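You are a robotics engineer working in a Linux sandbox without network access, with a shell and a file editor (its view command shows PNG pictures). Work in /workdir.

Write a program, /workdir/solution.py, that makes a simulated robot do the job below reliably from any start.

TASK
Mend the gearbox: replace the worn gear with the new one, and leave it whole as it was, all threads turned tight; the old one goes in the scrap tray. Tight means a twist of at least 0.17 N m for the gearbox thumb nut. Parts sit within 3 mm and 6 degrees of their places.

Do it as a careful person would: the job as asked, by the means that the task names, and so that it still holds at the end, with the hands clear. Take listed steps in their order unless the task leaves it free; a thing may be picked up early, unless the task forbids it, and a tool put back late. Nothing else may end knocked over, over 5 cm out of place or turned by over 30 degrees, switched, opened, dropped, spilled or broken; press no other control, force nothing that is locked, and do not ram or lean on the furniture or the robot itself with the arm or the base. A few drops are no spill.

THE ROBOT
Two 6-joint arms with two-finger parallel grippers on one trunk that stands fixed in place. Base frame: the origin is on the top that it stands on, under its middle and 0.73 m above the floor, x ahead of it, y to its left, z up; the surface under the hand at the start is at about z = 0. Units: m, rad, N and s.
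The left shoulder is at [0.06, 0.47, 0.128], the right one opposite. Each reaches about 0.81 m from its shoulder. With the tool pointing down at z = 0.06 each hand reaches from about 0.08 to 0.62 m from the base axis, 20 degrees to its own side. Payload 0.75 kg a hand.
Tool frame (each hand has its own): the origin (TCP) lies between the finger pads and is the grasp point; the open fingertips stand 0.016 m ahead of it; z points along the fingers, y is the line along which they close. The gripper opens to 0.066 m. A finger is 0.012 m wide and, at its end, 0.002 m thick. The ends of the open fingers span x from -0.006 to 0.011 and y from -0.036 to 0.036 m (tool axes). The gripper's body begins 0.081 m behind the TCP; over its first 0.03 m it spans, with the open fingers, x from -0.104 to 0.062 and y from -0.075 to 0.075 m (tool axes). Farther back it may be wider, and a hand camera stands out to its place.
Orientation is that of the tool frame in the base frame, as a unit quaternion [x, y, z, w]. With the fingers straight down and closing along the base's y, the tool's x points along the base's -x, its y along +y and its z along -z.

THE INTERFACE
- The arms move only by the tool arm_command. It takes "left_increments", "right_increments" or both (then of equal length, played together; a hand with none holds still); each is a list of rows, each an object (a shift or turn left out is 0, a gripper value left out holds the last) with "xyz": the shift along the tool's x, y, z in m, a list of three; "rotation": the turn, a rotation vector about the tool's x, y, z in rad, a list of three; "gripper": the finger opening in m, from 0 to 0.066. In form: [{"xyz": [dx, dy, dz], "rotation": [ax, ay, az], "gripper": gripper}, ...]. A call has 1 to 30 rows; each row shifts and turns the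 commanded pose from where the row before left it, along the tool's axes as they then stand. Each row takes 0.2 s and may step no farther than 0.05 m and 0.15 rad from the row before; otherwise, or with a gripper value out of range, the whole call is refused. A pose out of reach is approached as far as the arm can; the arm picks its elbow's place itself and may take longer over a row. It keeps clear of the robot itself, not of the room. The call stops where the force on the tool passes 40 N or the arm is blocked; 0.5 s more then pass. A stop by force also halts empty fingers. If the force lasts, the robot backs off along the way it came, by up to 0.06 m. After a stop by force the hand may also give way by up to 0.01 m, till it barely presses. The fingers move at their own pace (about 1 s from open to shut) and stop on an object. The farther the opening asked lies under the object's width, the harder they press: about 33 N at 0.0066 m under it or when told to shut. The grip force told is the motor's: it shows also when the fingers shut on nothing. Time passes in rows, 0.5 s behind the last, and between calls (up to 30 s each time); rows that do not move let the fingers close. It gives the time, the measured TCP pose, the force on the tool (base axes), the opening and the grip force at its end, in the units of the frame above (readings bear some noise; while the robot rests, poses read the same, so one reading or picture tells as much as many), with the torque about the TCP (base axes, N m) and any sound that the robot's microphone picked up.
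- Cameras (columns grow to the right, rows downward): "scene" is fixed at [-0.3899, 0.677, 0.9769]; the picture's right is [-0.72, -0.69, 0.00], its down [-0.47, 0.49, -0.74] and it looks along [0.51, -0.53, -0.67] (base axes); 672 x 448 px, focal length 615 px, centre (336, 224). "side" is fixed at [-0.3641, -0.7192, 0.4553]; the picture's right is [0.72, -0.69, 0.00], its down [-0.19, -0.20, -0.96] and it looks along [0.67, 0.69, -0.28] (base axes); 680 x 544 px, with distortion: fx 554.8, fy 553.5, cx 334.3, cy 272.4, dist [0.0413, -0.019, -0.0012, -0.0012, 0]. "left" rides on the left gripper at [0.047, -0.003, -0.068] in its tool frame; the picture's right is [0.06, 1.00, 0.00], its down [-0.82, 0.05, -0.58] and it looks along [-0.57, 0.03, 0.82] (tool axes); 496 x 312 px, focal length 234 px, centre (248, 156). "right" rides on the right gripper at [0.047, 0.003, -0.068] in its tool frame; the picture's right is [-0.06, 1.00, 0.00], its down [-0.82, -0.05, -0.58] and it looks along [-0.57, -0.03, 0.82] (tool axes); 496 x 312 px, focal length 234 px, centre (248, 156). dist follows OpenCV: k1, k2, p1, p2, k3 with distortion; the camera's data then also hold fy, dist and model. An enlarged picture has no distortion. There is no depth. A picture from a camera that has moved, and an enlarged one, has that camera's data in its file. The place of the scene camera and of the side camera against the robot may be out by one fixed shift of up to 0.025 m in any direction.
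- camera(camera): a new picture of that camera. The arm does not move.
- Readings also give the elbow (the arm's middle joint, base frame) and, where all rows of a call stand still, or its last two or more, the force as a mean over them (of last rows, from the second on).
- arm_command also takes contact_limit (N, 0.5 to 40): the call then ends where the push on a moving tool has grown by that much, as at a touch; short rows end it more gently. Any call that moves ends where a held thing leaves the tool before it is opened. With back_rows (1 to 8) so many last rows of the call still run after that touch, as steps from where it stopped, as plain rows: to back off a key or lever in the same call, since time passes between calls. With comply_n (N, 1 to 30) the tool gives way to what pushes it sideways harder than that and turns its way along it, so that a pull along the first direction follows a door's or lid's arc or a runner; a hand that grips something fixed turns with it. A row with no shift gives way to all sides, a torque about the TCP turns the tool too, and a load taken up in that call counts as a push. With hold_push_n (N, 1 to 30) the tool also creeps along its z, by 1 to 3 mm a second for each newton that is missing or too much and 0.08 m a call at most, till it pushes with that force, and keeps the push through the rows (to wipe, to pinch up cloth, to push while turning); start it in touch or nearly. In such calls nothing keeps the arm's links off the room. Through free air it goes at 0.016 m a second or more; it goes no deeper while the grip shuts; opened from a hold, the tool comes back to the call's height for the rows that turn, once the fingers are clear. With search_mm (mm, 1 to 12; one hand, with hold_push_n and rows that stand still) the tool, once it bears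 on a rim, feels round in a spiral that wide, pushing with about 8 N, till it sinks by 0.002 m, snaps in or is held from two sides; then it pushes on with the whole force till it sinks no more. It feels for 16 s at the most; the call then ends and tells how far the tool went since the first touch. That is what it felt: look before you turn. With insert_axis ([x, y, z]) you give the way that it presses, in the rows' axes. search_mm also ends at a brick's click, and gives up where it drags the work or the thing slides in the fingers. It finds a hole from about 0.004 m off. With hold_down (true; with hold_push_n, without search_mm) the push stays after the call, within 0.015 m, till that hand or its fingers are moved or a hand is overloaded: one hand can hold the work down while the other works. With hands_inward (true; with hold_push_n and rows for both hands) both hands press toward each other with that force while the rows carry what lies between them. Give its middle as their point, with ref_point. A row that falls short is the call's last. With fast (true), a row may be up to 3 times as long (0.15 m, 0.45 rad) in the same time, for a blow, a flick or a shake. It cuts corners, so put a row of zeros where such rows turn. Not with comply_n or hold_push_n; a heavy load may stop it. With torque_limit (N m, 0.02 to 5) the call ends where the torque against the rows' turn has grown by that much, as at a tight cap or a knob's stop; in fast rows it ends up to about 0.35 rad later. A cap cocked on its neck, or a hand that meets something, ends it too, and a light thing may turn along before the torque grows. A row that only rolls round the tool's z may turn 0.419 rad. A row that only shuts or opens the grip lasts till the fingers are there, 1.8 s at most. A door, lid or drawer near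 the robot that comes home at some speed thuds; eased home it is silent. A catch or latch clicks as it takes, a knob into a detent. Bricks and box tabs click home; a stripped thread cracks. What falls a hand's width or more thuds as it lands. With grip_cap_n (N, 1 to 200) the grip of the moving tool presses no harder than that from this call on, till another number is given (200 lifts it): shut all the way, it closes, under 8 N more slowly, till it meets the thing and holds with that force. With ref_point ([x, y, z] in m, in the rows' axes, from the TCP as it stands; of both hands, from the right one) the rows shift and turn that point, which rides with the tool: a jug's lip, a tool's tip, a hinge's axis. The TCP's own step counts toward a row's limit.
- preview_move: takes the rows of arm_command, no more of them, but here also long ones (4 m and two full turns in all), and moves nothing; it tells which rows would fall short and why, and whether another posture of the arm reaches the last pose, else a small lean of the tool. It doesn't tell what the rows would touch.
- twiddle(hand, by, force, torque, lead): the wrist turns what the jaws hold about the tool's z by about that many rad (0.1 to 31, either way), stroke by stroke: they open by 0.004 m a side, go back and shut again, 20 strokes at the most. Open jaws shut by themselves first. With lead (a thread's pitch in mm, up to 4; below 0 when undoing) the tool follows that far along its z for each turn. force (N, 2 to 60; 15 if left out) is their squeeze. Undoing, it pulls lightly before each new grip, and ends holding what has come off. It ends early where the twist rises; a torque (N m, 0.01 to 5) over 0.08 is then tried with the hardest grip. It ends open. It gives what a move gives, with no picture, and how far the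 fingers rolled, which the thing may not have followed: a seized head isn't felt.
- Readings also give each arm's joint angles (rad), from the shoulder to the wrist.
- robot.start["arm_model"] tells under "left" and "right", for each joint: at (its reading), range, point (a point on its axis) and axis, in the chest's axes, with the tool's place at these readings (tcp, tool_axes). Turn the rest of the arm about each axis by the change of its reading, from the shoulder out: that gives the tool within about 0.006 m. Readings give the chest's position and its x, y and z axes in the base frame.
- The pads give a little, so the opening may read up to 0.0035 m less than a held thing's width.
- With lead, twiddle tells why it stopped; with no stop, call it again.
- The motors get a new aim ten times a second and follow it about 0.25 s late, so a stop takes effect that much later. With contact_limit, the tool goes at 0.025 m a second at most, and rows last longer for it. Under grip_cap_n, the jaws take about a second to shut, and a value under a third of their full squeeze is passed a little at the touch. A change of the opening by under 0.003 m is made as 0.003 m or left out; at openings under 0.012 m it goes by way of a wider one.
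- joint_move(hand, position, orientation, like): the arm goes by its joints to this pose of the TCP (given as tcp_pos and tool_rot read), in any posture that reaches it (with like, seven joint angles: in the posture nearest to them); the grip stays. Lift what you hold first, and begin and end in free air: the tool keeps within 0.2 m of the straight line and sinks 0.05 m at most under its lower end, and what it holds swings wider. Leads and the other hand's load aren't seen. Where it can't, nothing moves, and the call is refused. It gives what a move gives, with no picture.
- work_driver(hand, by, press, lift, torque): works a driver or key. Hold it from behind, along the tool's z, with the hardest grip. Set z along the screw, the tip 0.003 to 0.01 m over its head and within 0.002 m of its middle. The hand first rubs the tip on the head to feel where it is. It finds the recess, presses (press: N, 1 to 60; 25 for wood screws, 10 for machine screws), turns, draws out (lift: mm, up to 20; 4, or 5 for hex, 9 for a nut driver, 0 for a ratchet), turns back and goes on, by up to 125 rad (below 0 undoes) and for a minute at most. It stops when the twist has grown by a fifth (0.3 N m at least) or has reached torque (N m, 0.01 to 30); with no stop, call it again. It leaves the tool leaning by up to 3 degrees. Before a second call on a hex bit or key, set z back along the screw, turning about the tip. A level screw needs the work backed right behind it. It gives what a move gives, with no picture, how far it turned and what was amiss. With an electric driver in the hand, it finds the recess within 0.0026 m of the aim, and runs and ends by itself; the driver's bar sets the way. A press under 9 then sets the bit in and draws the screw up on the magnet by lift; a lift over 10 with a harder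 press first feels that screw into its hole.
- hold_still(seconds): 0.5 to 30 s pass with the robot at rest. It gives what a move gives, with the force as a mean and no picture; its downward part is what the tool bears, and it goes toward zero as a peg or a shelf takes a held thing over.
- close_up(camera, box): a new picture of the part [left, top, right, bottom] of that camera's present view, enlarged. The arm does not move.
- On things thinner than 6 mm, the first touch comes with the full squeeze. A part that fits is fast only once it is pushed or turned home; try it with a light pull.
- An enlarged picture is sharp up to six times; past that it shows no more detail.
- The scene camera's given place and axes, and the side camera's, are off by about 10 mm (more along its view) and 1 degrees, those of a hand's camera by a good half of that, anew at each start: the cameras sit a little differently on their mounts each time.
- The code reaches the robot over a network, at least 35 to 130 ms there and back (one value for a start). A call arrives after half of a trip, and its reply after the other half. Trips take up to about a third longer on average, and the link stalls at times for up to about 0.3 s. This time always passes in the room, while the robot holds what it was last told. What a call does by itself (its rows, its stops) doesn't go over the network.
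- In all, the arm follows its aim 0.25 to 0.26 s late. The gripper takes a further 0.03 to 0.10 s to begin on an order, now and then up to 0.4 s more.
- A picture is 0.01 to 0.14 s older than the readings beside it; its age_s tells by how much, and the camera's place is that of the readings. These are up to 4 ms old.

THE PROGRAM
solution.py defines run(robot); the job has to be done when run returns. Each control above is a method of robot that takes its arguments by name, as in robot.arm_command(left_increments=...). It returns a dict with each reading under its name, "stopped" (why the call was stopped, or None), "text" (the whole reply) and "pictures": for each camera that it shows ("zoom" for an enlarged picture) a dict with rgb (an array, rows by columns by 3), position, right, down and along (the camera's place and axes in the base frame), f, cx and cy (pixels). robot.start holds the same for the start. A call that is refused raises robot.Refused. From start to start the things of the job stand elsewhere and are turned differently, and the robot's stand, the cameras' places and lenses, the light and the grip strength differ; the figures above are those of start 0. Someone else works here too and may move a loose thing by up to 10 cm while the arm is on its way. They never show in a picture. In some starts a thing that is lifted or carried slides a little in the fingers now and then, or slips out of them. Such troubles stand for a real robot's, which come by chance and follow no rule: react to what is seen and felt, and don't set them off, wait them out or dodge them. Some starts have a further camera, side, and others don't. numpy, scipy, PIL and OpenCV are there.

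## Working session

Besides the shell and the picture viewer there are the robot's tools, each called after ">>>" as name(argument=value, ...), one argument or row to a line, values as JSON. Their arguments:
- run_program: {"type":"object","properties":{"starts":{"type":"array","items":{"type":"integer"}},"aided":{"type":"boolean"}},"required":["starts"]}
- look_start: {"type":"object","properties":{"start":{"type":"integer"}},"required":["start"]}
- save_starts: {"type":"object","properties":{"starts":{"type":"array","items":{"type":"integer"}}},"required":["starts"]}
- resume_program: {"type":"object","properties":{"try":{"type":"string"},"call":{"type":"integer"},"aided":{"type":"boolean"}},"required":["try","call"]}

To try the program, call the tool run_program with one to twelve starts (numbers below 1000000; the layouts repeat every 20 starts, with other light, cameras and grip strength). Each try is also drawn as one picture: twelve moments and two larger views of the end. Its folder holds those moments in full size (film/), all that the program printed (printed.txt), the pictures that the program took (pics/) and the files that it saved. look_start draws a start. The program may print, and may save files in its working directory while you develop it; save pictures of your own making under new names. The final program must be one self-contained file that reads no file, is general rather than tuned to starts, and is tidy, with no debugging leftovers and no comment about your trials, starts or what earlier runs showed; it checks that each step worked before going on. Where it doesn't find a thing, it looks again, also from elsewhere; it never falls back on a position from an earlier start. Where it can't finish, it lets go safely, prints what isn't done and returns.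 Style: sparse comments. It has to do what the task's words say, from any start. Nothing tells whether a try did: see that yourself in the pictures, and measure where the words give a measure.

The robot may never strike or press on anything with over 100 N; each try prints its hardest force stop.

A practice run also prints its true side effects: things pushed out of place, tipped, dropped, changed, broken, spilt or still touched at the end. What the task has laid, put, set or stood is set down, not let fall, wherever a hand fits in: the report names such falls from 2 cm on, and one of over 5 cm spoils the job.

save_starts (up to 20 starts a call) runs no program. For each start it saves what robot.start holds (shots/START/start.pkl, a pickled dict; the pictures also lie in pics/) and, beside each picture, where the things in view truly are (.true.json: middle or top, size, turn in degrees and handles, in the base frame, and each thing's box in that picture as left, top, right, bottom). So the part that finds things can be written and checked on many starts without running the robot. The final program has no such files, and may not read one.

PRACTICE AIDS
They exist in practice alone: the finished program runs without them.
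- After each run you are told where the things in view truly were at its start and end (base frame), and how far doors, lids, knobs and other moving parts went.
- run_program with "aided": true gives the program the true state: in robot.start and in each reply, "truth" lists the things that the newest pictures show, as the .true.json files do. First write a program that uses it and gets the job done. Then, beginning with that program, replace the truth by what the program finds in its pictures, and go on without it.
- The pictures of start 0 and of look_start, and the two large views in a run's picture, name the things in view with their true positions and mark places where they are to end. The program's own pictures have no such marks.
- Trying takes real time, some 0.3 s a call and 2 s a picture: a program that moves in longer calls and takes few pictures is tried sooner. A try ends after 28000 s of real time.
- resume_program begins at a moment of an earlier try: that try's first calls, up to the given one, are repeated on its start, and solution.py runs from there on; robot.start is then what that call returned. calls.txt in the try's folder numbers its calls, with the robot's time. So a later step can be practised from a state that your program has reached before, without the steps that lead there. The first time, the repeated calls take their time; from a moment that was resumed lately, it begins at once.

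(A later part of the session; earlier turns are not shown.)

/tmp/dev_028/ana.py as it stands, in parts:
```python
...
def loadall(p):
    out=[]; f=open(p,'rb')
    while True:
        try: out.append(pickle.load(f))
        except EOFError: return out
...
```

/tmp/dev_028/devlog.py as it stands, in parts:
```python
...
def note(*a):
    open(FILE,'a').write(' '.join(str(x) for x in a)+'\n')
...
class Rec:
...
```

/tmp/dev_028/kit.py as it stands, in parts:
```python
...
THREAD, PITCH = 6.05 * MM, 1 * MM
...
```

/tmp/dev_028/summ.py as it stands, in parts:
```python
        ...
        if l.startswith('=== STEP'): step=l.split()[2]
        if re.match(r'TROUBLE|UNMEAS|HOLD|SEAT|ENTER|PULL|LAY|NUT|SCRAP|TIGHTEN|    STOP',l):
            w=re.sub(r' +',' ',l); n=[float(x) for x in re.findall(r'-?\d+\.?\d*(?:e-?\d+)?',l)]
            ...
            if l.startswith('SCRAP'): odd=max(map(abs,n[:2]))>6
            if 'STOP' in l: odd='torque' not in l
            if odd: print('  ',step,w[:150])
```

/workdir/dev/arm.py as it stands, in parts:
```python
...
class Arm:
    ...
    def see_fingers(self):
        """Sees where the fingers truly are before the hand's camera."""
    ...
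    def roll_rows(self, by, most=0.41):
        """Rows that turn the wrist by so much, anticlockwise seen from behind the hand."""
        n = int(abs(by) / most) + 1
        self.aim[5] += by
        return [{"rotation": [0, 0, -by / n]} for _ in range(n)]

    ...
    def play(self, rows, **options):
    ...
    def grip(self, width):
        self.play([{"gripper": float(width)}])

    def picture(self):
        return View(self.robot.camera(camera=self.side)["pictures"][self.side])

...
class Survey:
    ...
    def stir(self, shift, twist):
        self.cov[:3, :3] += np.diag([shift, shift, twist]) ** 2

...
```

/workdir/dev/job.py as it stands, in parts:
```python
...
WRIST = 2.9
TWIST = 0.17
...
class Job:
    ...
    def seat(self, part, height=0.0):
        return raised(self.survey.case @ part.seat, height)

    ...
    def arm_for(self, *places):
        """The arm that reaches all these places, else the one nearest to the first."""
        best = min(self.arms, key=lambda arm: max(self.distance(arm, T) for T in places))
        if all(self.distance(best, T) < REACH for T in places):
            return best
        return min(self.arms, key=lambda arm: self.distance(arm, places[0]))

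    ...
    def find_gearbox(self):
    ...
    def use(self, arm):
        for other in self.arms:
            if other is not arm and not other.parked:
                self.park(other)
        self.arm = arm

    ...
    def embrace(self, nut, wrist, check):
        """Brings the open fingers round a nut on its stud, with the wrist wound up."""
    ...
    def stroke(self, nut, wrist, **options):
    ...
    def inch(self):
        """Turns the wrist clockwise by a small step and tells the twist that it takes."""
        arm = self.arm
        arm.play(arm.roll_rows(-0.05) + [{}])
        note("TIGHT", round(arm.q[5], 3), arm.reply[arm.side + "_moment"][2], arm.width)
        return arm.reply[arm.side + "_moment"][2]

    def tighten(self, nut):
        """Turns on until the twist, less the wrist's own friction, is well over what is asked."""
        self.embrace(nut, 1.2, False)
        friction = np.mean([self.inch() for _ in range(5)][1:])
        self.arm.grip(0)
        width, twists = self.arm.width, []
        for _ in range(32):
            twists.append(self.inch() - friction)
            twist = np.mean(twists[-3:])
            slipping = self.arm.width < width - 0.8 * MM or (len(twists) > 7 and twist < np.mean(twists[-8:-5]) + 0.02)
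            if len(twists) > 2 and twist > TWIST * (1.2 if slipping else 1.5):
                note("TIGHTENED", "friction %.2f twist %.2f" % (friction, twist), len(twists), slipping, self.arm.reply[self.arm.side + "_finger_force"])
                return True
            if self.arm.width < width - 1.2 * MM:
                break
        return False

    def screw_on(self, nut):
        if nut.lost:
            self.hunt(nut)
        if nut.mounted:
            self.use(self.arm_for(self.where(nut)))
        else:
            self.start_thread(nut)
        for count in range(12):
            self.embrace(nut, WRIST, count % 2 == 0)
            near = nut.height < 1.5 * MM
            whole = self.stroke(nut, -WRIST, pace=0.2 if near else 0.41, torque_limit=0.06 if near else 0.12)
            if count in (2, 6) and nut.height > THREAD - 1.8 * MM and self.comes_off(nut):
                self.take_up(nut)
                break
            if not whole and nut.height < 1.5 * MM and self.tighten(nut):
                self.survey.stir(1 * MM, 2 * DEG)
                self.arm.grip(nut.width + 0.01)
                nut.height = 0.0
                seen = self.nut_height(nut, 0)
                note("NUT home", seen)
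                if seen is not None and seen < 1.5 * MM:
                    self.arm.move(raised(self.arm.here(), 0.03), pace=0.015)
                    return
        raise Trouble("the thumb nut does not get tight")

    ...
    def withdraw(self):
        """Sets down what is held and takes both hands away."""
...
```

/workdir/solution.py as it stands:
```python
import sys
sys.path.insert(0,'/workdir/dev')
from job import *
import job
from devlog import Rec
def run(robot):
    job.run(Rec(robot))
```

```bash
cd /workdir; python3 dev/summ.py 029; for b in 028 029; do echo -n "$b settle moves: "; cat runs/${b}_*/log.txt | grep -c "settle"; done
cat > /tmp/s8.py <<'E'
import sys,glob,re; sys.path.insert(0,'/workdir/dev')
from ana import *
for p in sorted(glob.glob('/workdir/runs/029_*/log.txt'))[:8]:
    rec=loadall(p[:-7]+'rec.pkl'); L=open(p).read().split('\n')
    for k,t in enumerate([float(L[i-1].split()[1]) for i,l in enumerate(L) if l.startswith('ENTER thumb')]):
        def yaw(r):
            c=[o for o in r.get('truth') or [] if 'thumb nut' in o['name'] and 'centre' in o and o['centre'][2]>.08]
            if len(c)<1+k: return None
            o=min(c,key=lambda o:o['centre'][1]) if k else c[0]
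            return [v for kk,v in o.items() if 'turn' in kk or 'yaw' in kk][0],o['centre'][2]
        before=[yaw(r[2]) for r in rec if r[2].get('clock',0)<t and r[2].get('truth')][-1]
        after=[yaw(r[2]) for r in rec if t<r[2].get('clock',0)<t+135 and r[2].get('truth')]
        o=[]
        for a in after:
            if a and (not o or a[0]!=o[-1][0]): o.append(a)
        print(p[14:26],k,before,o[:8])
E
python3 /tmp/s8.py
```

```text
## 029_start168 0 41 139 243 266 287 318 352 383 410 546
   9 TIGHTENED friction 0.04 twist 0.26 9 False 33.3
   10 TIGHTENED friction 0.02 twist 0.29 8 False 33.0
## 029_start170 0 30 132 230 257 280 307 379 410 437 563
   9 NUT 5.13 seen 3.82
   9 TIGHTENED friction 0.00 twist 0.26 8 False 32.9
   10 TIGHTENED friction 0.01 twist 0.27 10 False 32.9
## 029_start172 0 36 149 255 281 307 342 401 433 463 611
   6 ENTER new gear 35.6 [1. 3.9 9. ]
   6 HOLD new gear [0.7 0.1 1.3] 3.6
   9 TIGHTENED friction -0.01 twist 0.26 8 False 33.5
   10 TIGHTENED friction -0.00 twist 0.27 9 False 33.1
## 029_start173 0 39 160 254 275 297 330 369 406 433 567
   1 PULL 1.5 height 6.44 seen 7.05 [-0.3 0.4 -2. ]
   9 TIGHTENED friction -0.01 twist 0.26 11 False 33.0
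   10 TIGHTENED friction 0.01 twist 0.26 5 False 32.8
## 029_start174 0 41 150 253 275 298 323 351 378 410 531
   1 PULL 1.5 height 6.44 seen 7.09 [ 0.8 1.8 -0.6]
   9 TIGHTENED friction 0.01 twist 0.26 7 False 33.3
   10 TIGHTENED friction 0.01 twist 0.26 10 False 33.1
## 029_start175 0 34 142 238 265 287 319 459 500 543 671
   6 TROUBLE 357.9 the new gear is not where it was
   6 ENTER new gear 35.6 [ 2. -4.2 10.2]
   6 HOLD new gear [ 1.9 -0. -0.7] 4.2
   8 SEAT bridge [0.5 0.7 3. ] 0.3 [-1.9 -2. 5. ]
   9 TIGHTENED friction 0.03 twist 0.29 10 False 32.8
   10 TIGHTENED friction 0.01 twist 0.26 6 False 32.7
## 029_start176 0 43 138 235 256 277 308 344 372 403 533
   9 TIGHTENED friction 0.01 twist 0.29 8 False 32.9
   10 TIGHTENED friction 0.03 twist 0.28 11 False 33.0
## 029_start177 0 39 168 269 295 320 386 419 447 474 614
   1 PULL 1.4 height 6.43 seen 7.22 [-0.5 0.4 -3.4]
   9 HOLD thumb nut [-0.2 -0.1 -1.8] 0.2
   9 TIGHTENED friction -0.02 twist 0.28 7 False 32.8
   10 NUT 5.13 seen 3.77
   10 TIGHTENED friction -0.00 twist 0.27 8 False 33.3
## 029_start178 0 68 182 280 302 325 357 394 421 443 603
   1 PULL 1.0 height 6.44 seen 6.64 [ 0. 1.1 -0.9]
   9 TIGHTENED friction 0.01 twist 0.27 11 False 33.2
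   10 TIGHTENED friction 0.01 twist 0.23 14 True 32.9
## 029_start179 0 35 133 232 260 286 312 379 411 443 558
   9 TIGHTENED friction -0.00 twist 0.26 9 False 32.7
   10 TIGHTENED friction 0.01 twist 0.28 13 False 32.6
## 029_start180 0 36 142 242 272 297 324 399 430 460 592
   6 ENTER new gear 35.6 [0.4 0.9 9.3]
   6 HOLD new gear [ 2.1 -0.2 -0.7] 3.6
   9 TIGHTENED friction 0.04 twist 0.27 6 False 32.9
   10 TIGHTENED friction 0.01 twist 0.29 10 False 33.1
## 029_start181 0 35 135 243 263 284 315 346 375 408 541
   9 TIGHTENED friction 0.01 twist 0.28 6 False 33.0
   10 TIGHTENED friction 0.03 twist 0.27 10 False 32.8
028 settle moves: 1641
029 settle moves: 1518
029_start168 0 (49.0, 0.089) [(97.0, 0.095), (96.0, 0.095), (126.0, 0.094), (155.0, 0.093), (-176.0, 0.092), (-147.0, 0.091), (-148.0, 0.091), (-120.0, 0.09)]
029_start168 1 (40.0, 0.089) [(91.0, 0.095), (90.0, 0.096), (119.0, 0.094), (148.0, 0.093), (147.0, 0.093), (177.0, 0.092), (176.0, 0.092), (-155.0, 0.091)]
029_start170 0 (48.0, 0.089) [(102.0, 0.095), (103.0, 0.098), (104.0, 0.095), (134.0, 0.094), (133.0, 0.094), (162.0, 0.093), (-170.0, 0.092), (-172.0, 0.092)]
029_start170 1 (43.0, 0.089) [(98.0, 0.095), (130.0, 0.094), (129.0, 0.094), (159.0, 0.093), (158.0, 0.093), (-174.0, 0.092), (-145.0, 0.091), (-115.0, 0.09)]
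029_start172 0 (44.0, 0.089) [(98.0, 0.095), (97.0, 0.095), (128.0, 0.094), (158.0, 0.093), (-173.0, 0.092), (-145.0, 0.091), (-146.0, 0.091), (-116.0, 0.09)]
029_start172 1 (35.0, 0.089) [(89.0, 0.095), (118.0, 0.094), (117.0, 0.094), (148.0, 0.093), (147.0, 0.093), (178.0, 0.092), (177.0, 0.092), (-152.0, 0.091)]
029_start173 0 (18.0, 0.089) [(72.0, 0.095), (101.0, 0.094), (129.0, 0.093), (128.0, 0.093), (157.0, 0.092), (-172.0, 0.091), (-173.0, 0.091), (-143.0, 0.09)]
029_start173 1 (45.0, 0.089) [(97.0, 0.095), (126.0, 0.094), (125.0, 0.094), (155.0, 0.093), (154.0, 0.093), (-176.0, 0.092), (-177.0, 0.092), (-146.0, 0.091)]
029_start174 0 (39.0, 0.089) [(93.0, 0.095), (122.0, 0.094), (152.0, 0.093), (-179.0, 0.092), (-180.0, 0.092), (-151.0, 0.091), (-152.0, 0.091), (-123.0, 0.09)]
029_start174 1 (42.0, 0.089) [(95.0, 0.095), (94.0, 0.096), (124.0, 0.094), (123.0, 0.094), (152.0, 0.093), (-178.0, 0.092), (-149.0, 0.091), (-121.0, 0.09)]
029_start175 0 (42.0, 0.089) [(100.0, 0.095), (101.0, 0.095), (130.0, 0.094), (159.0, 0.093), (-173.0, 0.092), (-144.0, 0.091), (-115.0, 0.09), (70.0, 0.089)]
029_start175 1 (-7.0, 0.089) [(100.0, 0.095), (129.0, 0.094), (159.0, 0.093), (160.0, 0.093), (-171.0, 0.092), (-142.0, 0.091), (-143.0, 0.091), (-113.0, 0.09)]
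029_start176 0 (1.0, 0.089) [(99.0, 0.095), (100.0, 0.096), (128.0, 0.094), (157.0, 0.093), (-174.0, 0.092), (-175.0, 0.092), (-144.0, 0.091), (-145.0, 0.091)]
029_start176 1 (39.0, 0.089) [(92.0, 0.095), (121.0, 0.094), (150.0, 0.093), (179.0, 0.092), (-151.0, 0.091), (-152.0, 0.091), (-123.0, 0.09), (-124.0, 0.09)]
029_start177 0 (20.0, 0.089) [(67.0, 0.095), (98.0, 0.094), (129.0, 0.093), (128.0, 0.093), (158.0, 0.092), (-173.0, 0.091), (-144.0, 0.09), (38.0, 0.089)]
029_start177 1 (44.0, 0.089) [(98.0, 0.095), (129.0, 0.095), (159.0, 0.093), (-171.0, 0.092), (-142.0, 0.091), (-143.0, 0.091), (-113.0, 0.09), (64.0, 0.089)]
```

```bash
cd /workdir; for s in 172 175 180; do echo "## $s"; grep -B11 -m1 "ENTER new gear 35" runs/029_start$s/log.txt | cut -c1-200 | sed 's/ rest .*//'; done
```

```text
## 172
    went 372.6 3 [0. 0. 0. 0. 0. 0.] short [ 0.3 -6.9  3.5 -1.1 -5.7  3. ]
    settle right [ 0.4  0.6  2.5  0.6 -0.3  0.2]
    went 373.8 3 [0. 0. 0. 0. 0. 0.] short [-0.3 -7.5  8.1 -0.3 -3.5  3.6]
    settle right [-0.  -0.9  1.5  0.4 -0.2  0.2]
    went 375.1 3 [0. 0. 0. 0. 0. 0.] short [-1.  -4.8  5.5  3.7 -1.9  1.6]
    settle right [-0.5 -0.5  0.9  0.1  0.2  0. ]
    went 376.4 3 [0. 0. 0. 0. 0. 0.] short [ 0.2 -2.5  2.8 -3.7 -5.5 -0.4]
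    settle right [ 0.9  0.3  0.4  0.4 -0.2  0. ]
    went 377.6 3 [0. 0. 0. 0. 0. 0.] short [-0.5 -1.   3.3  0.2 -3.3  0.7]
    settle right [ 0.2 -0.1 -0.6  0.3  0.   0. ]
    went 380.0 8 [ -1.1  -1.2  40.2   2.  -43.1   1.8] short [-0.3  8.3 11.4  0.3 -8.3 -2. ]
ENTER new gear 35.6 [1.  3.9 9. ]
## 175
    went 433.5 5 [-1.8 18.2 -1.2 -2.5 -4.  -3.2] short [ 4.2  6.3 -1.9 -3.4  3.7  6.3]
 look 234 l 433.5 0.51 110 surprise [-0.   1.6  0.6 -0.3  0.1  0. ] at [  1.6  35.6 110.9] G [324.5 -14.4   0.5] m [1.1 0.2 0.1 0. ]
 see  235_new l 433.5 0.73 88 col 0.89 moved [-0.  0. -0. -0. -0. -0.] at [325.8  22.6  86.1] tilt 0.7 [([0.327, 0.019, 0.095], 1)]
    settle left [-1.5 -1.2 -3.1  0.7  0.1  0.1]
    went 435.9 3 [0. 0. 0. 0. 0. 0.] short [-0.9  5.7  0.8 -0.5 -3.2  1.3]
    settle left [ 0.6  0.  -3.   0.9 -0.4  0.1]
    went 437.1 3 [0. 0. 0. 0. 0. 0.] short [ 0.8  0.4 -0.5 -2.3 -3.1  3.3]
    settle left [ 0.5 -0.6  0.1  0.5 -0.6  0.1]
    went 438.4 3 [0. 0. 0. 0. 0. 0.] short [ 0.7 -2.   7.9 -1.9 -8.9  3.8]
    settle left [ 0.2 -0.1 -1.2  0.6 -0.7  0.1]
    went 440.6 8 [  5.8   6.2  28.8 -14.  -33.8   8.8] short [-0.8  4.9 17.8  1.3 -9.2 -0.1]
ENTER new gear 35.6 [ 2.  -4.2 10.2]
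## 180
    went 376.2 5 [ -4.5  16.2  11.6   1.4 -21.4   0.3] short [ 2.3  9.3  1.2 -1.3 -3.9 -3.3]
 look 210 l 376.2 0.47 96 surprise [-0.9  1.3  0.2 -0.3 -0.3  0.3] at [  0.7  35.3 112.3] G [178.1  31.5  -0.8] m [ 0.9  0.1 -0.1  0.2]
 see  211_new l 376.2 0.79 98 col 0.79 moved [-0.  0.  0.  0.  0. -0.] at [178.8  68.3  87.3] tilt 0.5 [([0.175, 0.069, 0.097], 1)]
    settle left [-0.2 -0.8 -4.3  0.4  0.1 -0.5]
    went 378.4 3 [0. 0. 0. 0. 0. 0.] short [ 0.   4.3  3.  -1.2 -2.4  4.3]
    settle left [ 0.1  0.6 -2.6  0.5 -0.   0.2]
    went 379.6 3 [0. 0. 0. 0. 0. 0.] short [-0.1  6.7 -1.1  0.   3.8  3.6]
    settle left [-0.2  0.8 -2.5  0.6  0.   0.2]
    went 380.8 3 [0. 0. 0. 0. 0. 0.] short [ 1.1  3.9  0.1 -1.5 -1.8  1. ]
    settle left [-0.1 -0.3 -1.6  0.2 -0.1 -0. ]
    went 383.0 8 [  1.6  15.8  19.5  -2.8 -32.2   3.7] short [ 0.9 14.9  5.3 -0.6 -6.3  0.7]
ENTER new gear 35.6 [0.4 0.9 9.3]
```

```bash
cd /workdir; awk '/=== STEP 10/,0' runs/029_start178/log.txt | grep -E "TIGHT|STROKE|STOP|NUT" | tail -26 | cut -c1-130; awk '/=== STEP 9/,/=== STEP 10/' runs/028_start167/log.txt | grep -c TIGHT;  awk '/=== STEP 10/,0' runs/028_start167/log.txt | grep -E "TIGHT" | awk '{printf "%s ", $3}'; echo; cat runs/02[4689]_*/log.txt | grep TIGHTENED | awk '{print $5, $7}' | sort | uniq -c
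```

```text
STROKE 676.2 True 0.0229 -2.885 [0.13, 0.13, -0.01]
NUT 1.45 seen 1.62
STROKE 689.4 True 0.023 -2.891 [0.14, -0.05, 0.04]
    STOP 699.0 stopped in row 17 (right hand): the torque grew by the amount asked; the commanded pose is now the measured one
STROKE 699.0 False 0.0229 -0.094 [-0.22, -0.09, -0.06]
TIGHT 1.154 -0.01 0.0338
TIGHT 1.101 -0.01 0.0338
TIGHT 1.05 0.01 0.0338
TIGHT 1.002 0.05 0.0338
TIGHT 0.953 -0.03 0.0338
TIGHT 0.907 0.04 0.0229
TIGHT 0.86 0.05 0.0229
TIGHT 0.81 0.14 0.0229
TIGHT 0.763 0.16 0.0229
TIGHT 0.714 0.16 0.0229
TIGHT 0.664 0.17 0.0229
TIGHT 0.617 0.23 0.0229
TIGHT 0.575 0.22 0.0229
TIGHT 0.517 0.2 0.0227
TIGHT 0.465 0.25 0.0227
TIGHT 0.412 0.12 0.0223
TIGHT 0.367 0.18 0.0221
TIGHT 0.323 0.24 0.022
TIGHT 0.272 0.29 0.022
TIGHTENED friction 0.01 twist 0.23 14 True 32.9
NUT home -0.00022412827030594829
14
0.02 0.06 0.02 0.05 0.02 0.11 0.14 0.14 0.17 0.24 0.25 0.2 0.26 0.17 0.15 0.25 0.29 0.36 0.04 
      1 0.23 True
     32 0.26 False
      1 0.26 True
     27 0.27 False
     18 0.28 False
     11 0.29 False
      3 0.30 False
      1 0.31 False
```

```bash
cd /workdir; cat > /tmp/s9.py <<'E'
import pickle,numpy as np,glob,cv2
np.set_printoptions(precision=2,suppress=True,linewidth=200)
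S=[]
for p in sorted(glob.glob('/workdir/runs/02[4689]_*/log.txt')):
    cur=[]
    for l in open(p):
        if l.startswith('TIGHT '): cur.append([float(x) for x in l.split()[1:]])
        elif l.startswith('TIGHTENED'): S.append((p[14:26],np.array(cur))); cur=[]
        elif l.startswith('STROKE'): cur=[]
idle=np.array([a[1:5,1] for _,a in S]); print(len(S),'idle mean %.3f within sd %.3f, between sd %.3f'%(idle.mean(),idle.std(1,ddof=1).mean(),idle.mean(1).std()))
n=16; M=np.full((len(S),n),np.nan); Lg=M.copy()
for i,(r,a) in enumerate(S):
    b=a[5:5+n]; M[i,:len(b)]=b[:,1]
    lag=a[:,0]-(a[0,0]-.05*np.arange(len(a))); lag-=lag[1:5].mean(); Lg[i,:len(b)]=lag[5:5+n]*7.7
print('mean moment by inch',np.nanmean(M,0)); print('sd',np.nanstd(M,0)); print('lag torque by inch',np.nanmean(Lg,0)); print('sd',np.nanstd(Lg,0))
d=(M-Lg); print('moment - lag torque: mean %.3f sd %.3f'%(np.nanmean(d),np.nanstd(d)))
est=[];lg=[]
for i in range(len(S)):
    k=np.isfinite(M[i]).sum(); t=np.arange(k)
    est.append(np.mean((M[i,:k]+.017*(k-1-t))[2:])-.012); lg.append(Lg[i,k-2:k].mean())
print('line estimate',np.sort(est)[:12],np.median(est)); print('lag estimate',np.sort(lg)[:12],np.median(lg))
E
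python3 /tmp/s9.py
```

```text
94 idle mean 0.013 within sd 0.024, between sd 0.014
mean moment by inch [0.11 0.13 0.15 0.18 0.2  0.23 0.25 0.28 0.29 0.3  0.29 0.25 0.3  0.29  nan  nan]
sd [0.03 0.04 0.04 0.05 0.05 0.05 0.04 0.04 0.04 0.04 0.06 0.05 0.05 0.    nan  nan]
lag torque by inch [0.05 0.07 0.08 0.1  0.11 0.13 0.14 0.15 0.16 0.17 0.16 0.14 0.19 0.16  nan  nan]
sd [0.03 0.03 0.03 0.04 0.03 0.03 0.03 0.03 0.03 0.03 0.04 0.04 0.02 0.    nan  nan]
moment - lag torque: mean 0.091 sd 0.044
line estimate [0.23 0.23 0.23 0.24 0.24 0.24 0.24 0.24 0.24 0.24 0.24 0.24] 0.26675
lag estimate [0.08 0.11 0.11 0.12 0.12 0.12 0.12 0.12 0.13 0.13 0.13 0.13] 0.16747500000000037/tmp/s9.py:15: RuntimeWarning: Mean of empty slice
  print('mean moment by inch',np.nanmean(M,0)); print('sd',np.nanstd(M,0)); print('lag torque by inch',np.nanmean(Lg,0)); print('sd',np.nanstd(Lg,0))
numpy/lib/_nanfunctions_impl.py:2015: RuntimeWarning: Degrees of freedom <= 0 for slice.
  var = nanvar(a, axis=axis, dtype=dtype, out=out, ddof=ddof,
```

```bash
cd /workdir; ls -d runs/01[5-7]*; cat runs/016*/solution.py | head -60; grep -v -E "went|settle" runs/016*/log.txt | cut -c1-150 | head -120
```

```text
runs/015_start25
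runs/016_start28
runs/017_start42
runs/017_start46
runs/017_start50
runs/017_start51
runs/017_start53
runs/017_start55
runs/017_start56
runs/017_start59
import sys
sys.path.insert(0,'/workdir/dev')
from job import *
from devlog import Rec, show
def run(robot):
    J=Job(Rec(robot)); J.find_gearbox()
    nut=J.nuts[1]; arm=J.arm_for(J.seat(nut)); J.use(arm)
    J.embrace(nut,1.0,True); arm.grip(0)
    for k in range(36):
        arm.play(arm.roll_rows(-0.05)+[{}]); r=arm.reply
        note('TIGHT',round(arm.q[5],3),'lag',round((arm.q[5]-arm.aim[5])*7.7,3),r[arm.side+'_moment'],arm.width,r[arm.side+'_finger_force'],[l for l in r['text'].split('\n') if 'sound' in l or 'hear' in l or 'crack' in l])
        if k%4==3:
            arm.picture(); note([(o['name'],o['centre'],o.get('yaw',o.get('turn'))) for o in J.robot.truth if o['name'] in('gearbox thumb nut','bearing bridge')])
        if r[arm.side+'_moment'][2]>.9: break
    arm.grip(.04); arm.move(raised(arm.here(),.05))
scene gearbox [ 0.2015 -0.0452] 0.6974860070824063
hand gearbox [ 0.2249 -0.069 ] 0.6312427882629822
 look 006 r 12.3 0.71 343 surprise [-4.1  3.5 -4.3 -0.8 -2.4  0.1] at [-48.7 -84.8 179. ] G [224.9 -69.   -3.8] m [0. 0. 0. 0.]
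 look 008 r 18.3 0.84 319 surprise [-0.7 -3.5  1.  -0.3  0.3  0.1] at [  0.3 -87.4 125.7] G [227.8 -71.7  -3.7] m [ 0.1 -0.  -0.1  0. ]
 look 010 r 20.4 0.79 142 surprise [ 0.5 -0.1  0.4 -0.  -0.1  0.7] at [  0.2 -91.2 126.5] G [226.8 -70.9  -1.5] m [ 0.1 -0.3  0.   0. ]
 look 012 r 22.4 0.85 213 surprise [ 0.   0.1  0.1 -0.2  0.2 -0.7] at [ -0.4 -91.5 127. ] G [227.  -70.6  -1.5] m [ 0.5 -0.4  0.   0. ]
 look 015 r 25.9 0.86 197 surprise [-0.1  0.4  0.1 -0.   0.1  0.4] at [  0.8 -87.5  99.2] G [227.  -70.8  -1.6] m [ 0.4 -0.3  0.1  0.1]
 see  015_thumb r 25.9 0.47 91 col 1.00 moved [ 0.4 -0.3  0.1 -0.   0.1  0. ] at [ 225.1 -158.9   80.9] tilt 0.1 [([0.225, 0.023, 0.089], 0), ([0.225,
NUT 0.0 seen -0.13
TIGHT 0.934 lag 0.012 [0.18, 0.0, 0.08] 0.0225 33.1 []
TIGHT 0.897 lag 0.114 [-0.13, -0.15, 0.25] 0.0225 33.0 []
TIGHT 0.845 lag 0.101 [-0.27, 0.21, 0.27] 0.0225 32.8 []
TIGHT 0.801 lag 0.146 [-0.24, 0.16, 0.26] 0.0225 33.0 []
[('bearing bridge', [0.225, -0.065, 0.077], -90.0), ('gearbox thumb nut', [0.225, 0.023, 0.089], -90.0), ('gearbox thumb nut', [0.225, -0.153, 0.089],
TIGHT 0.751 lag 0.146 [0.12, -0.38, 0.25] 0.0225 32.8 []
TIGHT 0.698 lag 0.123 [0.27, -0.18, 0.25] 0.0225 32.7 []
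TIGHT 0.655 lag 0.175 [-0.05, 0.12, 0.35] 0.0225 32.9 []
TIGHT 0.609 lag 0.206 [-0.1, -0.08, 0.35] 0.0225 33.3 []
[('bearing bridge', [0.225, -0.065, 0.077], -90.0), ('gearbox thumb nut', [0.225, 0.023, 0.089], -90.0), ('gearbox thumb nut', [0.225, -0.153, 0.089],
TIGHT 0.55 lag 0.141 [-0.08, 0.17, 0.28] 0.0227 32.5 []
TIGHT 0.514 lag 0.25 [-0.18, 0.03, 0.44] 0.0227 33.2 []
TIGHT 0.463 lag 0.236 [-0.08, -0.01, 0.43] 0.0229 33.5 []
TIGHT 0.412 lag 0.231 [0.1, -0.04, 0.44] 0.0229 33.1 []
[('bearing bridge', [0.225, -0.065, 0.077], -90.0), ('gearbox thumb nut', [0.225, 0.023, 0.089], -90.0), ('gearbox thumb nut', [0.225, -0.153, 0.089],
TIGHT 0.362 lag 0.234 [0.1, 0.09, 0.47] 0.023 32.9 []
TIGHT 0.317 lag 0.27 [0.06, 0.1, 0.43] 0.023 33.3 []
TIGHT 0.26 lag 0.215 [0.02, 0.1, 0.35] 0.0229 33.4 []
TIGHT 0.209 lag 0.208 [0.09, 0.09, 0.28] 0.0227 33.0 []
[('bearing bridge', [0.225, -0.065, 0.077], -90.0), ('gearbox thumb nut', [0.225, 0.023, 0.089], -90.0), ('gearbox thumb nut', [0.225, -0.153, 0.089],
TIGHT 0.157 lag 0.196 [-0.16, 0.1, 0.35] 0.0227 33.2 []
TIGHT 0.112 lag 0.232 [-0.12, 0.27, 0.46] 0.0227 32.8 []
TIGHT 0.054 lag 0.173 [-0.03, 0.18, 0.34] 0.0221 33.4 []
TIGHT 0.017 lag 0.272 [0.02, 0.38, 0.5] 0.0221 33.1 []
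[('bearing bridge', [0.226, -0.063, 0.077], -90.0), ('gearbox thumb nut', [0.226, 0.025, 0.089], -90.0), ('gearbox thumb nut', [0.225, -0.151, 0.089],
TIGHT -0.041 lag 0.206 [-0.03, 0.1, 0.42] 0.022 33.0 []
TIGHT -0.099 lag 0.149 [0.05, 0.14, 0.33] 0.0218 33.5 []
TIGHT -0.141 lag 0.207 [-0.19, 0.21, 0.39] 0.0214 33.1 []
TIGHT -0.188 lag 0.231 [-0.07, 0.18, 0.44] 0.0216 33.0 []
[('bearing bridge', [0.226, -0.062, 0.077], -90.0), ('gearbox thumb nut', [0.227, 0.026, 0.089], -90.0), ('gearbox thumb nut', [0.226, -0.15, 0.089], 
TIGHT -0.228 lag 0.31 [0.08, -0.13, 0.49] 0.0216 32.8 []
TIGHT -0.271 lag 0.361 [0.08, -0.16, 0.53] 0.0216 32.9 []
TIGHT -0.355 lag 0.101 [-0.15, 0.14, 0.15] 0.0212 33.0 []
TIGHT -0.394 lag 0.186 [-0.11, 0.04, 0.33] 0.0211 33.1 []
[('bearing bridge', [0.227, -0.062, 0.077], -90.0), ('gearbox thumb nut', [0.227, 0.026, 0.089], -90.0), ('gearbox thumb nut', [0.227, -0.15, 0.089], 
TIGHT -0.435 lag 0.255 [-0.15, 0.03, 0.47] 0.0209 32.6 []
TIGHT -0.492 lag 0.198 [-0.33, 0.04, 0.36] 0.0205 32.2 []
TIGHT -0.554 lag 0.11 [0.02, 0.07, 0.24] 0.02 32.5 []
TIGHT -0.606 lag 0.091 [-0.17, 0.05, 0.23] 0.0196 32.5 []
[('bearing bridge', [0.228, -0.061, 0.077], -90.0), ('gearbox thumb nut', [0.228, 0.027, 0.089], -90.0), ('gearbox thumb nut', [0.228, -0.149, 0.089],
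TIGHT -0.646 lag 0.169 [-0.01, 0.1, 0.31] 0.0194 32.9 []
TIGHT -0.708 lag 0.079 [-0.09, 0.2, 0.13] 0.0187 32.7 []
TIGHT -0.753 lag 0.117 [-0.02, 0.05, 0.21] 0.0184 33.1 []
TIGHT -0.816 lag 0.013 [-0.22, 0.14, 0.06] 0.0176 33.0 []
[('bearing bridge', [0.23, -0.061, 0.077], -89.0), ('gearbox thumb nut', [0.229, 0.027, 0.089], -89.0), ('gearbox thumb nut', [0.231, -0.149, 0.089], 
```

```bash
cd /workdir; grep -E "^\[" runs/016*/log.txt | cut -c95-170; cat > solution.py <<'E'
import sys
sys.path.insert(0,'/workdir/dev')
from job import *
from devlog import Rec, show
def run(robot):
    J=Job(Rec(robot))
    for arm in J.arms: arm.see_fingers()
    J.find_gearbox()
    def yaws(tag):
        J.arm.picture(); note('YAW',tag,[(o['name'][-6:],o['centre'][1],[v for k,v in o.items() if k in('yaw','turn','turned')]) for o in J.robot.truth if o['name'] in('gearbox thumb nut','bearing bridge')])
    for k,nut in enumerate(J.nuts):
        arm=J.arm_for(J.seat(nut)); J.use(arm)
        J.embrace(nut,-WRIST,True)
        for i in range(4):
            arm.play(arm.roll_rows(0.05)+[{}]); note('IDLE',round(arm.q[5],3),arm.reply[arm.side+'_moment'][2])
        arm.grip(0); q0=arm.q[5]
        for i in range(18):
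            arm.play(arm.roll_rows(0.05)+[{}]); note('LOOSE',round(arm.q[5],3),arm.reply[arm.side+'_moment'][2],arm.width)
            if i%3==2: yaws('loosen')
        nut.height+=(arm.q[5]-q0)/2/np.pi*PITCH
        J.stroke(nut,1.0)
        J.screw_on(nut); yaws('final')
    J.withdraw()
E
```

```text
], -90.0), ('gearbox thumb nut', [0.225, -0.153, 0.089], -100.0)]
], -90.0), ('gearbox thumb nut', [0.225, -0.153, 0.089], -111.0)]
], -90.0), ('gearbox thumb nut', [0.225, -0.153, 0.089], -116.0)]
], -90.0), ('gearbox thumb nut', [0.225, -0.153, 0.089], -118.0)]
], -90.0), ('gearbox thumb nut', [0.225, -0.151, 0.089], -119.0)]
], -90.0), ('gearbox thumb nut', [0.226, -0.15, 0.089], -121.0)]
], -90.0), ('gearbox thumb nut', [0.227, -0.15, 0.089], -126.0)]
], -90.0), ('gearbox thumb nut', [0.228, -0.149, 0.089], -126.0)]
, -89.0), ('gearbox thumb nut', [0.231, -0.149, 0.089], -126.0)]
```

>>> run_program(
  starts=[182,183,184,185,186,187],
  aided=true,
)

```text
start 182: the program ran to its end; ended at 170 s after 148 calls; force stops 0; side effects: none; picture: runs/030_start182/film.png
truly, at the start (base frame, m): output gear middle [0.175, -0.151, 0.048], turned -90.0 degrees; new gear middle [0.267, -0.354, 0.015], turned -6.0 degrees; middle gear middle [0.175, -0.115, 0.058], turned -90.0 degrees; bearing bridge middle [0.175, -0.115, 0.077], turned -90.0 degrees; gearbox thumb nut middle [0.175, -0.027, 0.089], turned -90.0 degrees; gearbox thumb nut middle [0.175, -0.203, 0.089], turned -90.0 degrees; worn gear middle [0.175, -0.079, 0.053], turned -90.0 degrees; scrap top [0.175, 0.063, 0.013], turned -90.0 degrees; scrap tray middle [0.175, 0.063, 0.02], turned -90.0 degrees; gearbox case middle [0.2, -0.115, 0.049], turned -90.0 degrees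; gearbox board middle [0.21, -0.115, 0.005], turned -90.0 degrees; gearbox leaflet middle [0.481, -0.131, 0.133], turned -88.0 degrees; dust cloth middle [0.351, 0.274, 0.001], its own corners [[0.218, 0.41, 0.002], [0.214, 0.15, 0.001], [0.477, 0.143, 0.001], [0.48, 0.403, 0.002]], 100% lying open
truly, at the end (base frame, m): output gear middle [0.175, -0.151, 0.048], turned -90.0 degrees; new gear middle [0.267, -0.354, 0.015], turned -6.0 degrees; middle gear middle [0.175, -0.115, 0.058], turned -90.0 degrees; bearing bridge middle [0.175, -0.115, 0.077], turned -90.0 degrees; gearbox thumb nut middle [0.175, -0.027, 0.089], turned -110.0 degrees; gearbox thumb nut middle [0.175, -0.203, 0.089], turned -106.0 degrees; worn gear middle [0.175, -0.079, 0.053], turned -90.0 degrees; scrap top [0.175, 0.063, 0.013], turned -90.0 degrees; dust cloth middle [0.351, 0.274, 0.001], its own corners [[0.218, 0.41, 0.002], [0.214, 0.15, 0.001], [0.477, 0.143, 0.001], [0.48, 0.403, 0.002]], 100% lying open; gearbox leaflet middle [0.481, -0.131, 0.133], turned -88.0 degrees; gearbox board middle [0.21, -0.115, 0.005], turned -90.0 degrees; gearbox case middle [0.2, -0.115, 0.049], turned -90.0 degrees; scrap tray middle [0.175, 0.063, 0.02], turned -90.0 degrees

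start 183: the program ran to its end; ended at 179 s after 151 calls; force stops 0; side effects: none; picture: runs/030_start183/film.png
truly, at the start (base frame, m): output gear middle [0.225, -0.051, 0.048], turned -90.0 degrees; new gear middle [0.273, -0.228, 0.019], turned -110.0 degrees; middle gear middle [0.225, -0.015, 0.058], turned -90.0 degrees; bearing bridge middle [0.225, -0.015, 0.077], turned -90.0 degrees; gearbox thumb nut middle [0.225, 0.073, 0.089], turned -90.0 degrees; gearbox thumb nut middle [0.225, -0.103, 0.089], turned -90.0 degrees; worn gear middle [0.225, 0.021, 0.053], turned -90.0 degrees; scrap top [0.225, 0.163, 0.013], turned -90.0 degrees; gearbox leaflet middle [0.525, -0.015, 0.133], turned -90.0 degrees; gearbox case middle [0.25, -0.015, 0.049], turned -90.0 degrees; gearbox board middle [0.26, -0.015, 0.005], turned -90.0 degrees; scrap tray middle [0.225, 0.163, 0.02], turned -90.0 degrees; dust cloth middle [0.401, 0.374, 0.001], its own corners [[0.268, 0.51, 0.002], [0.264, 0.25, 0.001], [0.527, 0.243, 0.001], [0.53, 0.503, 0.002]], 100% lying open
truly, at the end (base frame, m): output gear middle [0.224, -0.051, 0.048], turned -90.0 degrees; new gear middle [0.273, -0.228, 0.019], turned -110.0 degrees; middle gear middle [0.224, -0.015, 0.058], turned -90.0 degrees; bearing bridge middle [0.224, -0.015, 0.077], turned -90.0 degrees; gearbox thumb nut middle [0.225, 0.073, 0.089], turned -107.0 degrees; gearbox thumb nut middle [0.224, -0.103, 0.089], turned -107.0 degrees; worn gear middle [0.224, 0.021, 0.053], turned -90.0 degrees; scrap top [0.225, 0.163, 0.013], turned -90.0 degrees; dust cloth middle [0.401, 0.374, 0.001], its own corners [[0.268, 0.51, 0.002], [0.264, 0.25, 0.001], [0.527, 0.243, 0.001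], [0.53, 0.503, 0.002]], 100% lying open; scrap tray middle [0.225, 0.163, 0.02], turned -90.0 degrees; gearbox leaflet middle [0.525, -0.015, 0.133], turned -90.0 degrees

start 184: the program ran to its end; ended at 170 s after 145 calls; force stops 0; side effects: none; picture: runs/030_start184/film.png
truly, at the start (base frame, m): output gear middle [0.175, -0.001, 0.048], turned -90.0 degrees; new gear middle [0.248, -0.208, 0.014], turned 92.0 degrees; middle gear middle [0.175, 0.035, 0.058], turned -90.0 degrees; bearing bridge middle [0.175, 0.035, 0.077], turned -90.0 degrees; gearbox thumb nut middle [0.175, 0.123, 0.089], turned -90.0 degrees; gearbox thumb nut middle [0.175, -0.053, 0.089], turned -90.0 degrees; worn gear middle [0.175, 0.071, 0.053], turned -90.0 degrees; scrap top [0.175, 0.213, 0.013], turned -90.0 degrees; scrap tray middle [0.175, 0.213, 0.02], turned -90.0 degrees; dust cloth middle [0.351, 0.424, 0.001], its own corners [[0.218, 0.56, 0.002], [0.214, 0.3, 0.001], [0.477, 0.293, 0.001], [0.48, 0.553, 0.002]], 100% lying open; gearbox leaflet middle [0.488, 0.035, 0.133], turned -91.0 degrees; gearbox case middle [0.2, 0.035, 0.049], turned -90.0 degrees; gearbox board middle [0.21, 0.035, 0.005], turned -90.0 degrees
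truly, at the end (base frame, m): output gear middle [0.175, -0.001, 0.048], turned -90.0 degrees; new gear middle [0.248, -0.208, 0.014], turned 92.0 degrees; middle gear middle [0.175, 0.035, 0.058], turned -90.0 degrees; bearing bridge middle [0.175, 0.035, 0.077], turned -90.0 degrees; gearbox thumb nut middle [0.175, 0.123, 0.089], turned -106.0 degrees; gearbox thumb nut middle [0.175, -0.053, 0.089], turned -108.0 degrees; worn gear middle [0.175, 0.071, 0.053], turned -90.0 degrees; scrap top [0.175, 0.213, 0.013], turned -90.0 degrees; dust cloth middle [0.351, 0.424, 0.001], its own corners [[0.218, 0.56, 0.002], [0.214, 0.3, 0.001], [0.477, 0.293, 0.001], [0.48, 0.553, 0.002]], 100% lying open; scrap tray middle [0.175, 0.213, 0.02], turned -90.0 degrees; gearbox leaflet middle [0.488, 0.035, 0.133], turned -91.0 degrees; gearbox case middle [0.2, 0.035, 0.049], turned -90.0 degrees

start 185: the program ran to its end; ended at 171 s after 146 calls; force stops 0; side effects: none; picture: runs/030_start185/film.png
truly, at the start (base frame, m): output gear middle [0.175, -0.051, 0.048], turned -90.0 degrees; new gear middle [0.292, -0.212, 0.019], turned 25.0 degrees; middle gear middle [0.175, -0.015, 0.058], turned -90.0 degrees; bearing bridge middle [0.175, -0.015, 0.077], turned -90.0 degrees; gearbox thumb nut middle [0.175, 0.073, 0.089], turned -90.0 degrees; gearbox thumb nut middle [0.175, -0.103, 0.089], turned -90.0 degrees; worn gear middle [0.175, 0.021, 0.053], turned -90.0 degrees; scrap top [0.175, 0.163, 0.013], turned -90.0 degrees; gearbox leaflet middle [0.476, -0.034, 0.133], turned -91.0 degrees; dust cloth middle [0.351, 0.374, 0.001], its own corners [[0.218, 0.51, 0.002], [0.214, 0.25, 0.001], [0.477, 0.243, 0.001], [0.48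, 0.503, 0.002]], 100% lying open; gearbox case middle [0.2, -0.015, 0.049], turned -90.0 degrees; gearbox board middle [0.21, -0.015, 0.005], turned -90.0 degrees; scrap tray middle [0.175, 0.163, 0.02], turned -90.0 degrees
truly, at the end (base frame, m): output gear middle [0.175, -0.051, 0.048], turned -90.0 degrees; new gear middle [0.292, -0.212, 0.019], turned 25.0 degrees; middle gear middle [0.175, -0.015, 0.058], turned -90.0 degrees; bearing bridge middle [0.175, -0.015, 0.077], turned -90.0 degrees; gearbox thumb nut middle [0.175, 0.073, 0.089], turned -104.0 degrees; gearbox thumb nut middle [0.175, -0.103, 0.089], turned -109.0 degrees; worn gear middle [0.175, 0.021, 0.053], turned -90.0 degrees; scrap top [0.175, 0.163, 0.013], turned -90.0 degrees; dust cloth middle [0.351, 0.374, 0.001], its own corners [[0.218, 0.51, 0.002], [0.214, 0.25, 0.001], [0.477, 0.243, 0.001], [0.48, 0.503, 0.002]], 100% lying open; scrap tray middle [0.175, 0.163, 0.02], turned -90.0 degrees; gearbox leaflet middle [0.476, -0.034, 0.133], turned -91.0 degrees

start 186: the program ran to its end; ended at 185 s after 154 calls; force stops 0; side effects: none; picture: runs/030_start186/film.png
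truly, at the start (base frame, m): output gear middle [0.325, -0.101, 0.048], turned -90.0 degrees; new gear middle [0.341, -0.283, 0.019], turned 44.0 degrees; middle gear middle [0.325, -0.065, 0.058], turned -90.0 degrees; bearing bridge middle [0.325, -0.065, 0.077], turned -90.0 degrees; gearbox thumb nut middle [0.325, 0.023, 0.089], turned -90.0 degrees; gearbox thumb nut middle [0.325, -0.153, 0.089], turned -90.0 degrees; worn gear middle [0.325, -0.029, 0.053], turned -90.0 degrees; scrap top [0.325, 0.113, 0.013], turned -90.0 degrees; gearbox case middle [0.35, -0.065, 0.049], turned -90.0 degrees; scrap tray middle [0.325, 0.113, 0.02], turned -90.0 degrees; gearbox board middle [0.36, -0.065, 0.005], turned -90.0 degrees; gearbox leaflet middle [0.625, -0.057, 0.133], turned -90.0 degrees; dust cloth middle [0.501, 0.324, 0.001], its own corners [[0.368, 0.46, 0.002], [0.364, 0.2, 0.001], [0.627, 0.193, 0.001], [0.63, 0.453, 0.002]], 100% lying open
truly, at the end (base frame, m): output gear middle [0.325, -0.1, 0.048], turned -89.0 degrees; new gear middle [0.341, -0.283, 0.019], turned 45.0 degrees; middle gear middle [0.325, -0.064, 0.058], turned -89.0 degrees; bearing bridge middle [0.325, -0.064, 0.077], turned -89.0 degrees; gearbox thumb nut middle [0.324, 0.024, 0.089], turned -105.0 degrees; gearbox thumb nut middle [0.325, -0.152, 0.089], turned -105.0 degrees; worn gear middle [0.324, -0.028, 0.053], turned -89.0 degrees; scrap top [0.325, 0.113, 0.013], turned -90.0 degrees; dust cloth middle [0.501, 0.324, 0.001], its own corners [[0.368, 0.46, 0.002], [0.364, 0.2, 0.001], [0.627, 0.193, 0.001], [0.63, 0.453, 0.002]], 100% lying open; scrap tray middle [0.325, 0.113, 0.02], turned -90.0 degrees; gearbox case middle [0.35, -0.064, 0.049],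 turned -89.0 degrees; gearbox board middle [0.36, -0.064, 0.005], turned -90.0 degrees

start 187: the program ran to its end; ended at 172 s after 142 calls; force stops 0; side effects: none; picture: runs/030_start187/film.png
truly, at the start (base frame, m): output gear middle [0.175, -0.151, 0.048], turned -90.0 degrees; new gear middle [0.325, -0.299, 0.019], turned -1.0 degrees; middle gear middle [0.175, -0.115, 0.058], turned -90.0 degrees; bearing bridge middle [0.175, -0.115, 0.077], turned -90.0 degrees; gearbox thumb nut middle [0.175, -0.027, 0.089], turned -90.0 degrees; gearbox thumb nut middle [0.175, -0.203, 0.089], turned -90.0 degrees; worn gear middle [0.175, -0.079, 0.053], turned -90.0 degrees; scrap top [0.175, 0.063, 0.013], turned -90.0 degrees; gearbox leaflet middle [0.482, -0.097, 0.133], turned -92.0 degrees; scrap tray middle [0.175, 0.063, 0.02], turned -90.0 degrees; gearbox case middle [0.2, -0.115, 0.049], turned -90.0 degrees; gearbox board middle [0.21, -0.115, 0.005], turned -90.0 degrees; dust cloth middle [0.351, 0.274, 0.001], its own corners [[0.218, 0.41, 0.002], [0.214, 0.15, 0.001], [0.477, 0.143, 0.001], [0.48, 0.403, 0.002]], 100% lying open
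truly, at the end (base frame, m): output gear middle [0.175, -0.151, 0.048], turned -90.0 degrees; new gear middle [0.325, -0.299, 0.019], turned -1.0 degrees; middle gear middle [0.175, -0.115, 0.058], turned -90.0 degrees; bearing bridge middle [0.175, -0.115, 0.077], turned -90.0 degrees; gearbox thumb nut middle [0.175, -0.027, 0.089], turned -109.0 degrees; gearbox thumb nut middle [0.175, -0.203, 0.089], turned -109.0 degrees; worn gear middle [0.175, -0.079, 0.053], turned -90.0 degrees; scrap top [0.175, 0.063, 0.013], turned -90.0 degrees; dust cloth middle [0.351, 0.274, 0.001], its own corners [[0.218, 0.41, 0.002], [0.214, 0.15, 0.001], [0.477, 0.143, 0.001], [0.48, 0.403, 0.002]], 100% lying open; gearbox leaflet middle [0.482, -0.097, 0.133], turned -92.0 degrees; gearbox board middle [0.21, -0.115, 0.005], turned -90.0 degrees; gearbox case middle [0.2, -0.115, 0.049], turned -90.0 degrees; scrap tray middle [0.175, 0.063, 0.02], turned -90.0 degrees
```

```bash
cd /workdir; python3 dev/build.py dev; python3 - <<'E'
import glob,re,numpy as np
np.set_printoptions(precision=2,suppress=True,linewidth=200)
I=[];Lo=[];Y=[]
for p in sorted(glob.glob('/workdir/runs/030_*/log.txt')):
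    L=open(p).read().split('\n')
    I+=list(np.array([float(l.split()[2]) for l in L if l.startswith('IDLE')]).reshape(-1,4))
    Lo+=list(np.array([float(l.split()[2]) for l in L if l.startswith('LOOSE')]).reshape(-1,18))
    y=[eval(l.split('loosen')[1]) for l in L if l.startswith('YAW loosen')]
    print(p[14:26],[[t[2][0] for t in e if 'nut' in t[0]] for e in y[:6]],[l.split('twist')[1][:9] for l in L if l.startswith('TIGHTENED')])
print(np.mean(I,0)); print(np.mean(Lo,0))
E
```

```text
030_start182 [[-82.0, -90.0], [-73.0, -90.0], [-65.0, -90.0], [-56.0, -90.0], [-47.0, -90.0], [-38.0, -90.0]] [' 0.29 11 ', ' 0.27 9 F']
030_start183 [[-82.0, -90.0], [-73.0, -90.0], [-65.0, -90.0], [-56.0, -90.0], [-47.0, -90.0], [-39.0, -90.0]] [' 0.27 11 ', ' 0.28 7 F']
030_start184 [[-82.0, -90.0], [-73.0, -90.0], [-65.0, -90.0], [-56.0, -90.0], [-47.0, -90.0], [-39.0, -90.0]] [' 0.26 10 ', ' 0.27 10 ']
030_start185 [[-82.0, -90.0], [-73.0, -90.0], [-65.0, -90.0], [-56.0, -90.0], [-47.0, -90.0], [-39.0, -90.0]] [' 0.27 8 F', ' 0.28 9 F']
030_start186 [[-82.0, -90.0], [-74.0, -90.0], [-65.0, -90.0], [-57.0, -90.0], [-48.0, -90.0], [-39.0, -90.0]] [' 0.26 8 F', ' 0.24 12 ']
030_start187 [[-82.0, -90.0], [-73.0, -90.0], [-64.0, -90.0], [-56.0, -90.0], [-48.0, -90.0], [-39.0, -90.0]] [' 0.26 10 ', ' 0.26 8 F']
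[-0.01 -0.03 -0.01 -0.02]
[-0.1  -0.08 -0.07 -0.06 -0.06 -0.07 -0.06 -0.03 -0.04 -0.05 -0.04 -0.04 -0.05 -0.03 -0.05 -0.05 -0.05 -0.04]
```

```bash
cd /workdir; python3 - <<'E'
s=open('dev/job.py').read()
a=s.index('    def tighten(self, nut):'); b=s.index('    def screw_on(self, nut):')
s=s[:a]+'''    def tighten(self, nut):
        """Turns on until the twist, less the wrist's own friction, is well over what is asked. Regrips after a slip."""
        arm = self.arm
        for margin in (1.8, 1.6, 1.3):
            self.embrace(nut, 1.2, True)
            friction = np.mean([self.inch() for _ in range(5)][1:])
            arm.grip(0)
            self.survey.stir(1 * MM, 1.5 * DEG)
            width, twists = arm.width, [self.inch() - friction for _ in range(2)]
            while arm.width > width - 0.8 * MM:
                twists.append(self.inch() - friction)
                twist = np.mean(twists[-3:])
                if twist > margin * TWIST:
                    note("TIGHTENED", "friction %.2f twist %.2f" % (friction, twist), len(twists), margin, width, arm.width)
                    return True
                if len(twists) > 7 and twist < np.mean(twists[-8:-5]) + 0.02:
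                    break
            note("REGRIP", np.round(twists, 2), width, arm.width)
            if max(twists) < TWIST:
                break
        return False

'''+s[b:]
s=s.replace("""                self.survey.stir(1 * MM, 2 * DEG)
                self.arm.grip(nut.width + 0.01)""","""                self.arm.grip(nut.width + 0.01)""")
open('dev/job.py','w').write(s)
s=open('dev/summ.py').read().replace("TROUBLE|UNMEAS","TROUBLE|REGRIP|CRASH|UNMEAS").replace("            if 'STOP' in l:","            if l.startswith('TIGHTENED'): odd=n[3]!=1.8 or n[2]>15\n            if 'STOP' in l:")
open('dev/summ.py','w').write(s)
E
python3 dev/mock.py 3 | cut -c1-200; grep -c TIGHTENED /tmp/log.txt; python3 dev/build.py dev
```

```text
The gearbox is mended.
3 t 552 calls 227 pics 108 far 0.518 room (np.float64(0.0218), 208, array([ 0.325, -0.113,  0.021])) short [] l:thumb(110,120) r:thumb(-89,-139) r:bridge(100,-79) r:middle(-9,-159) l:worn(0,178)
2
```

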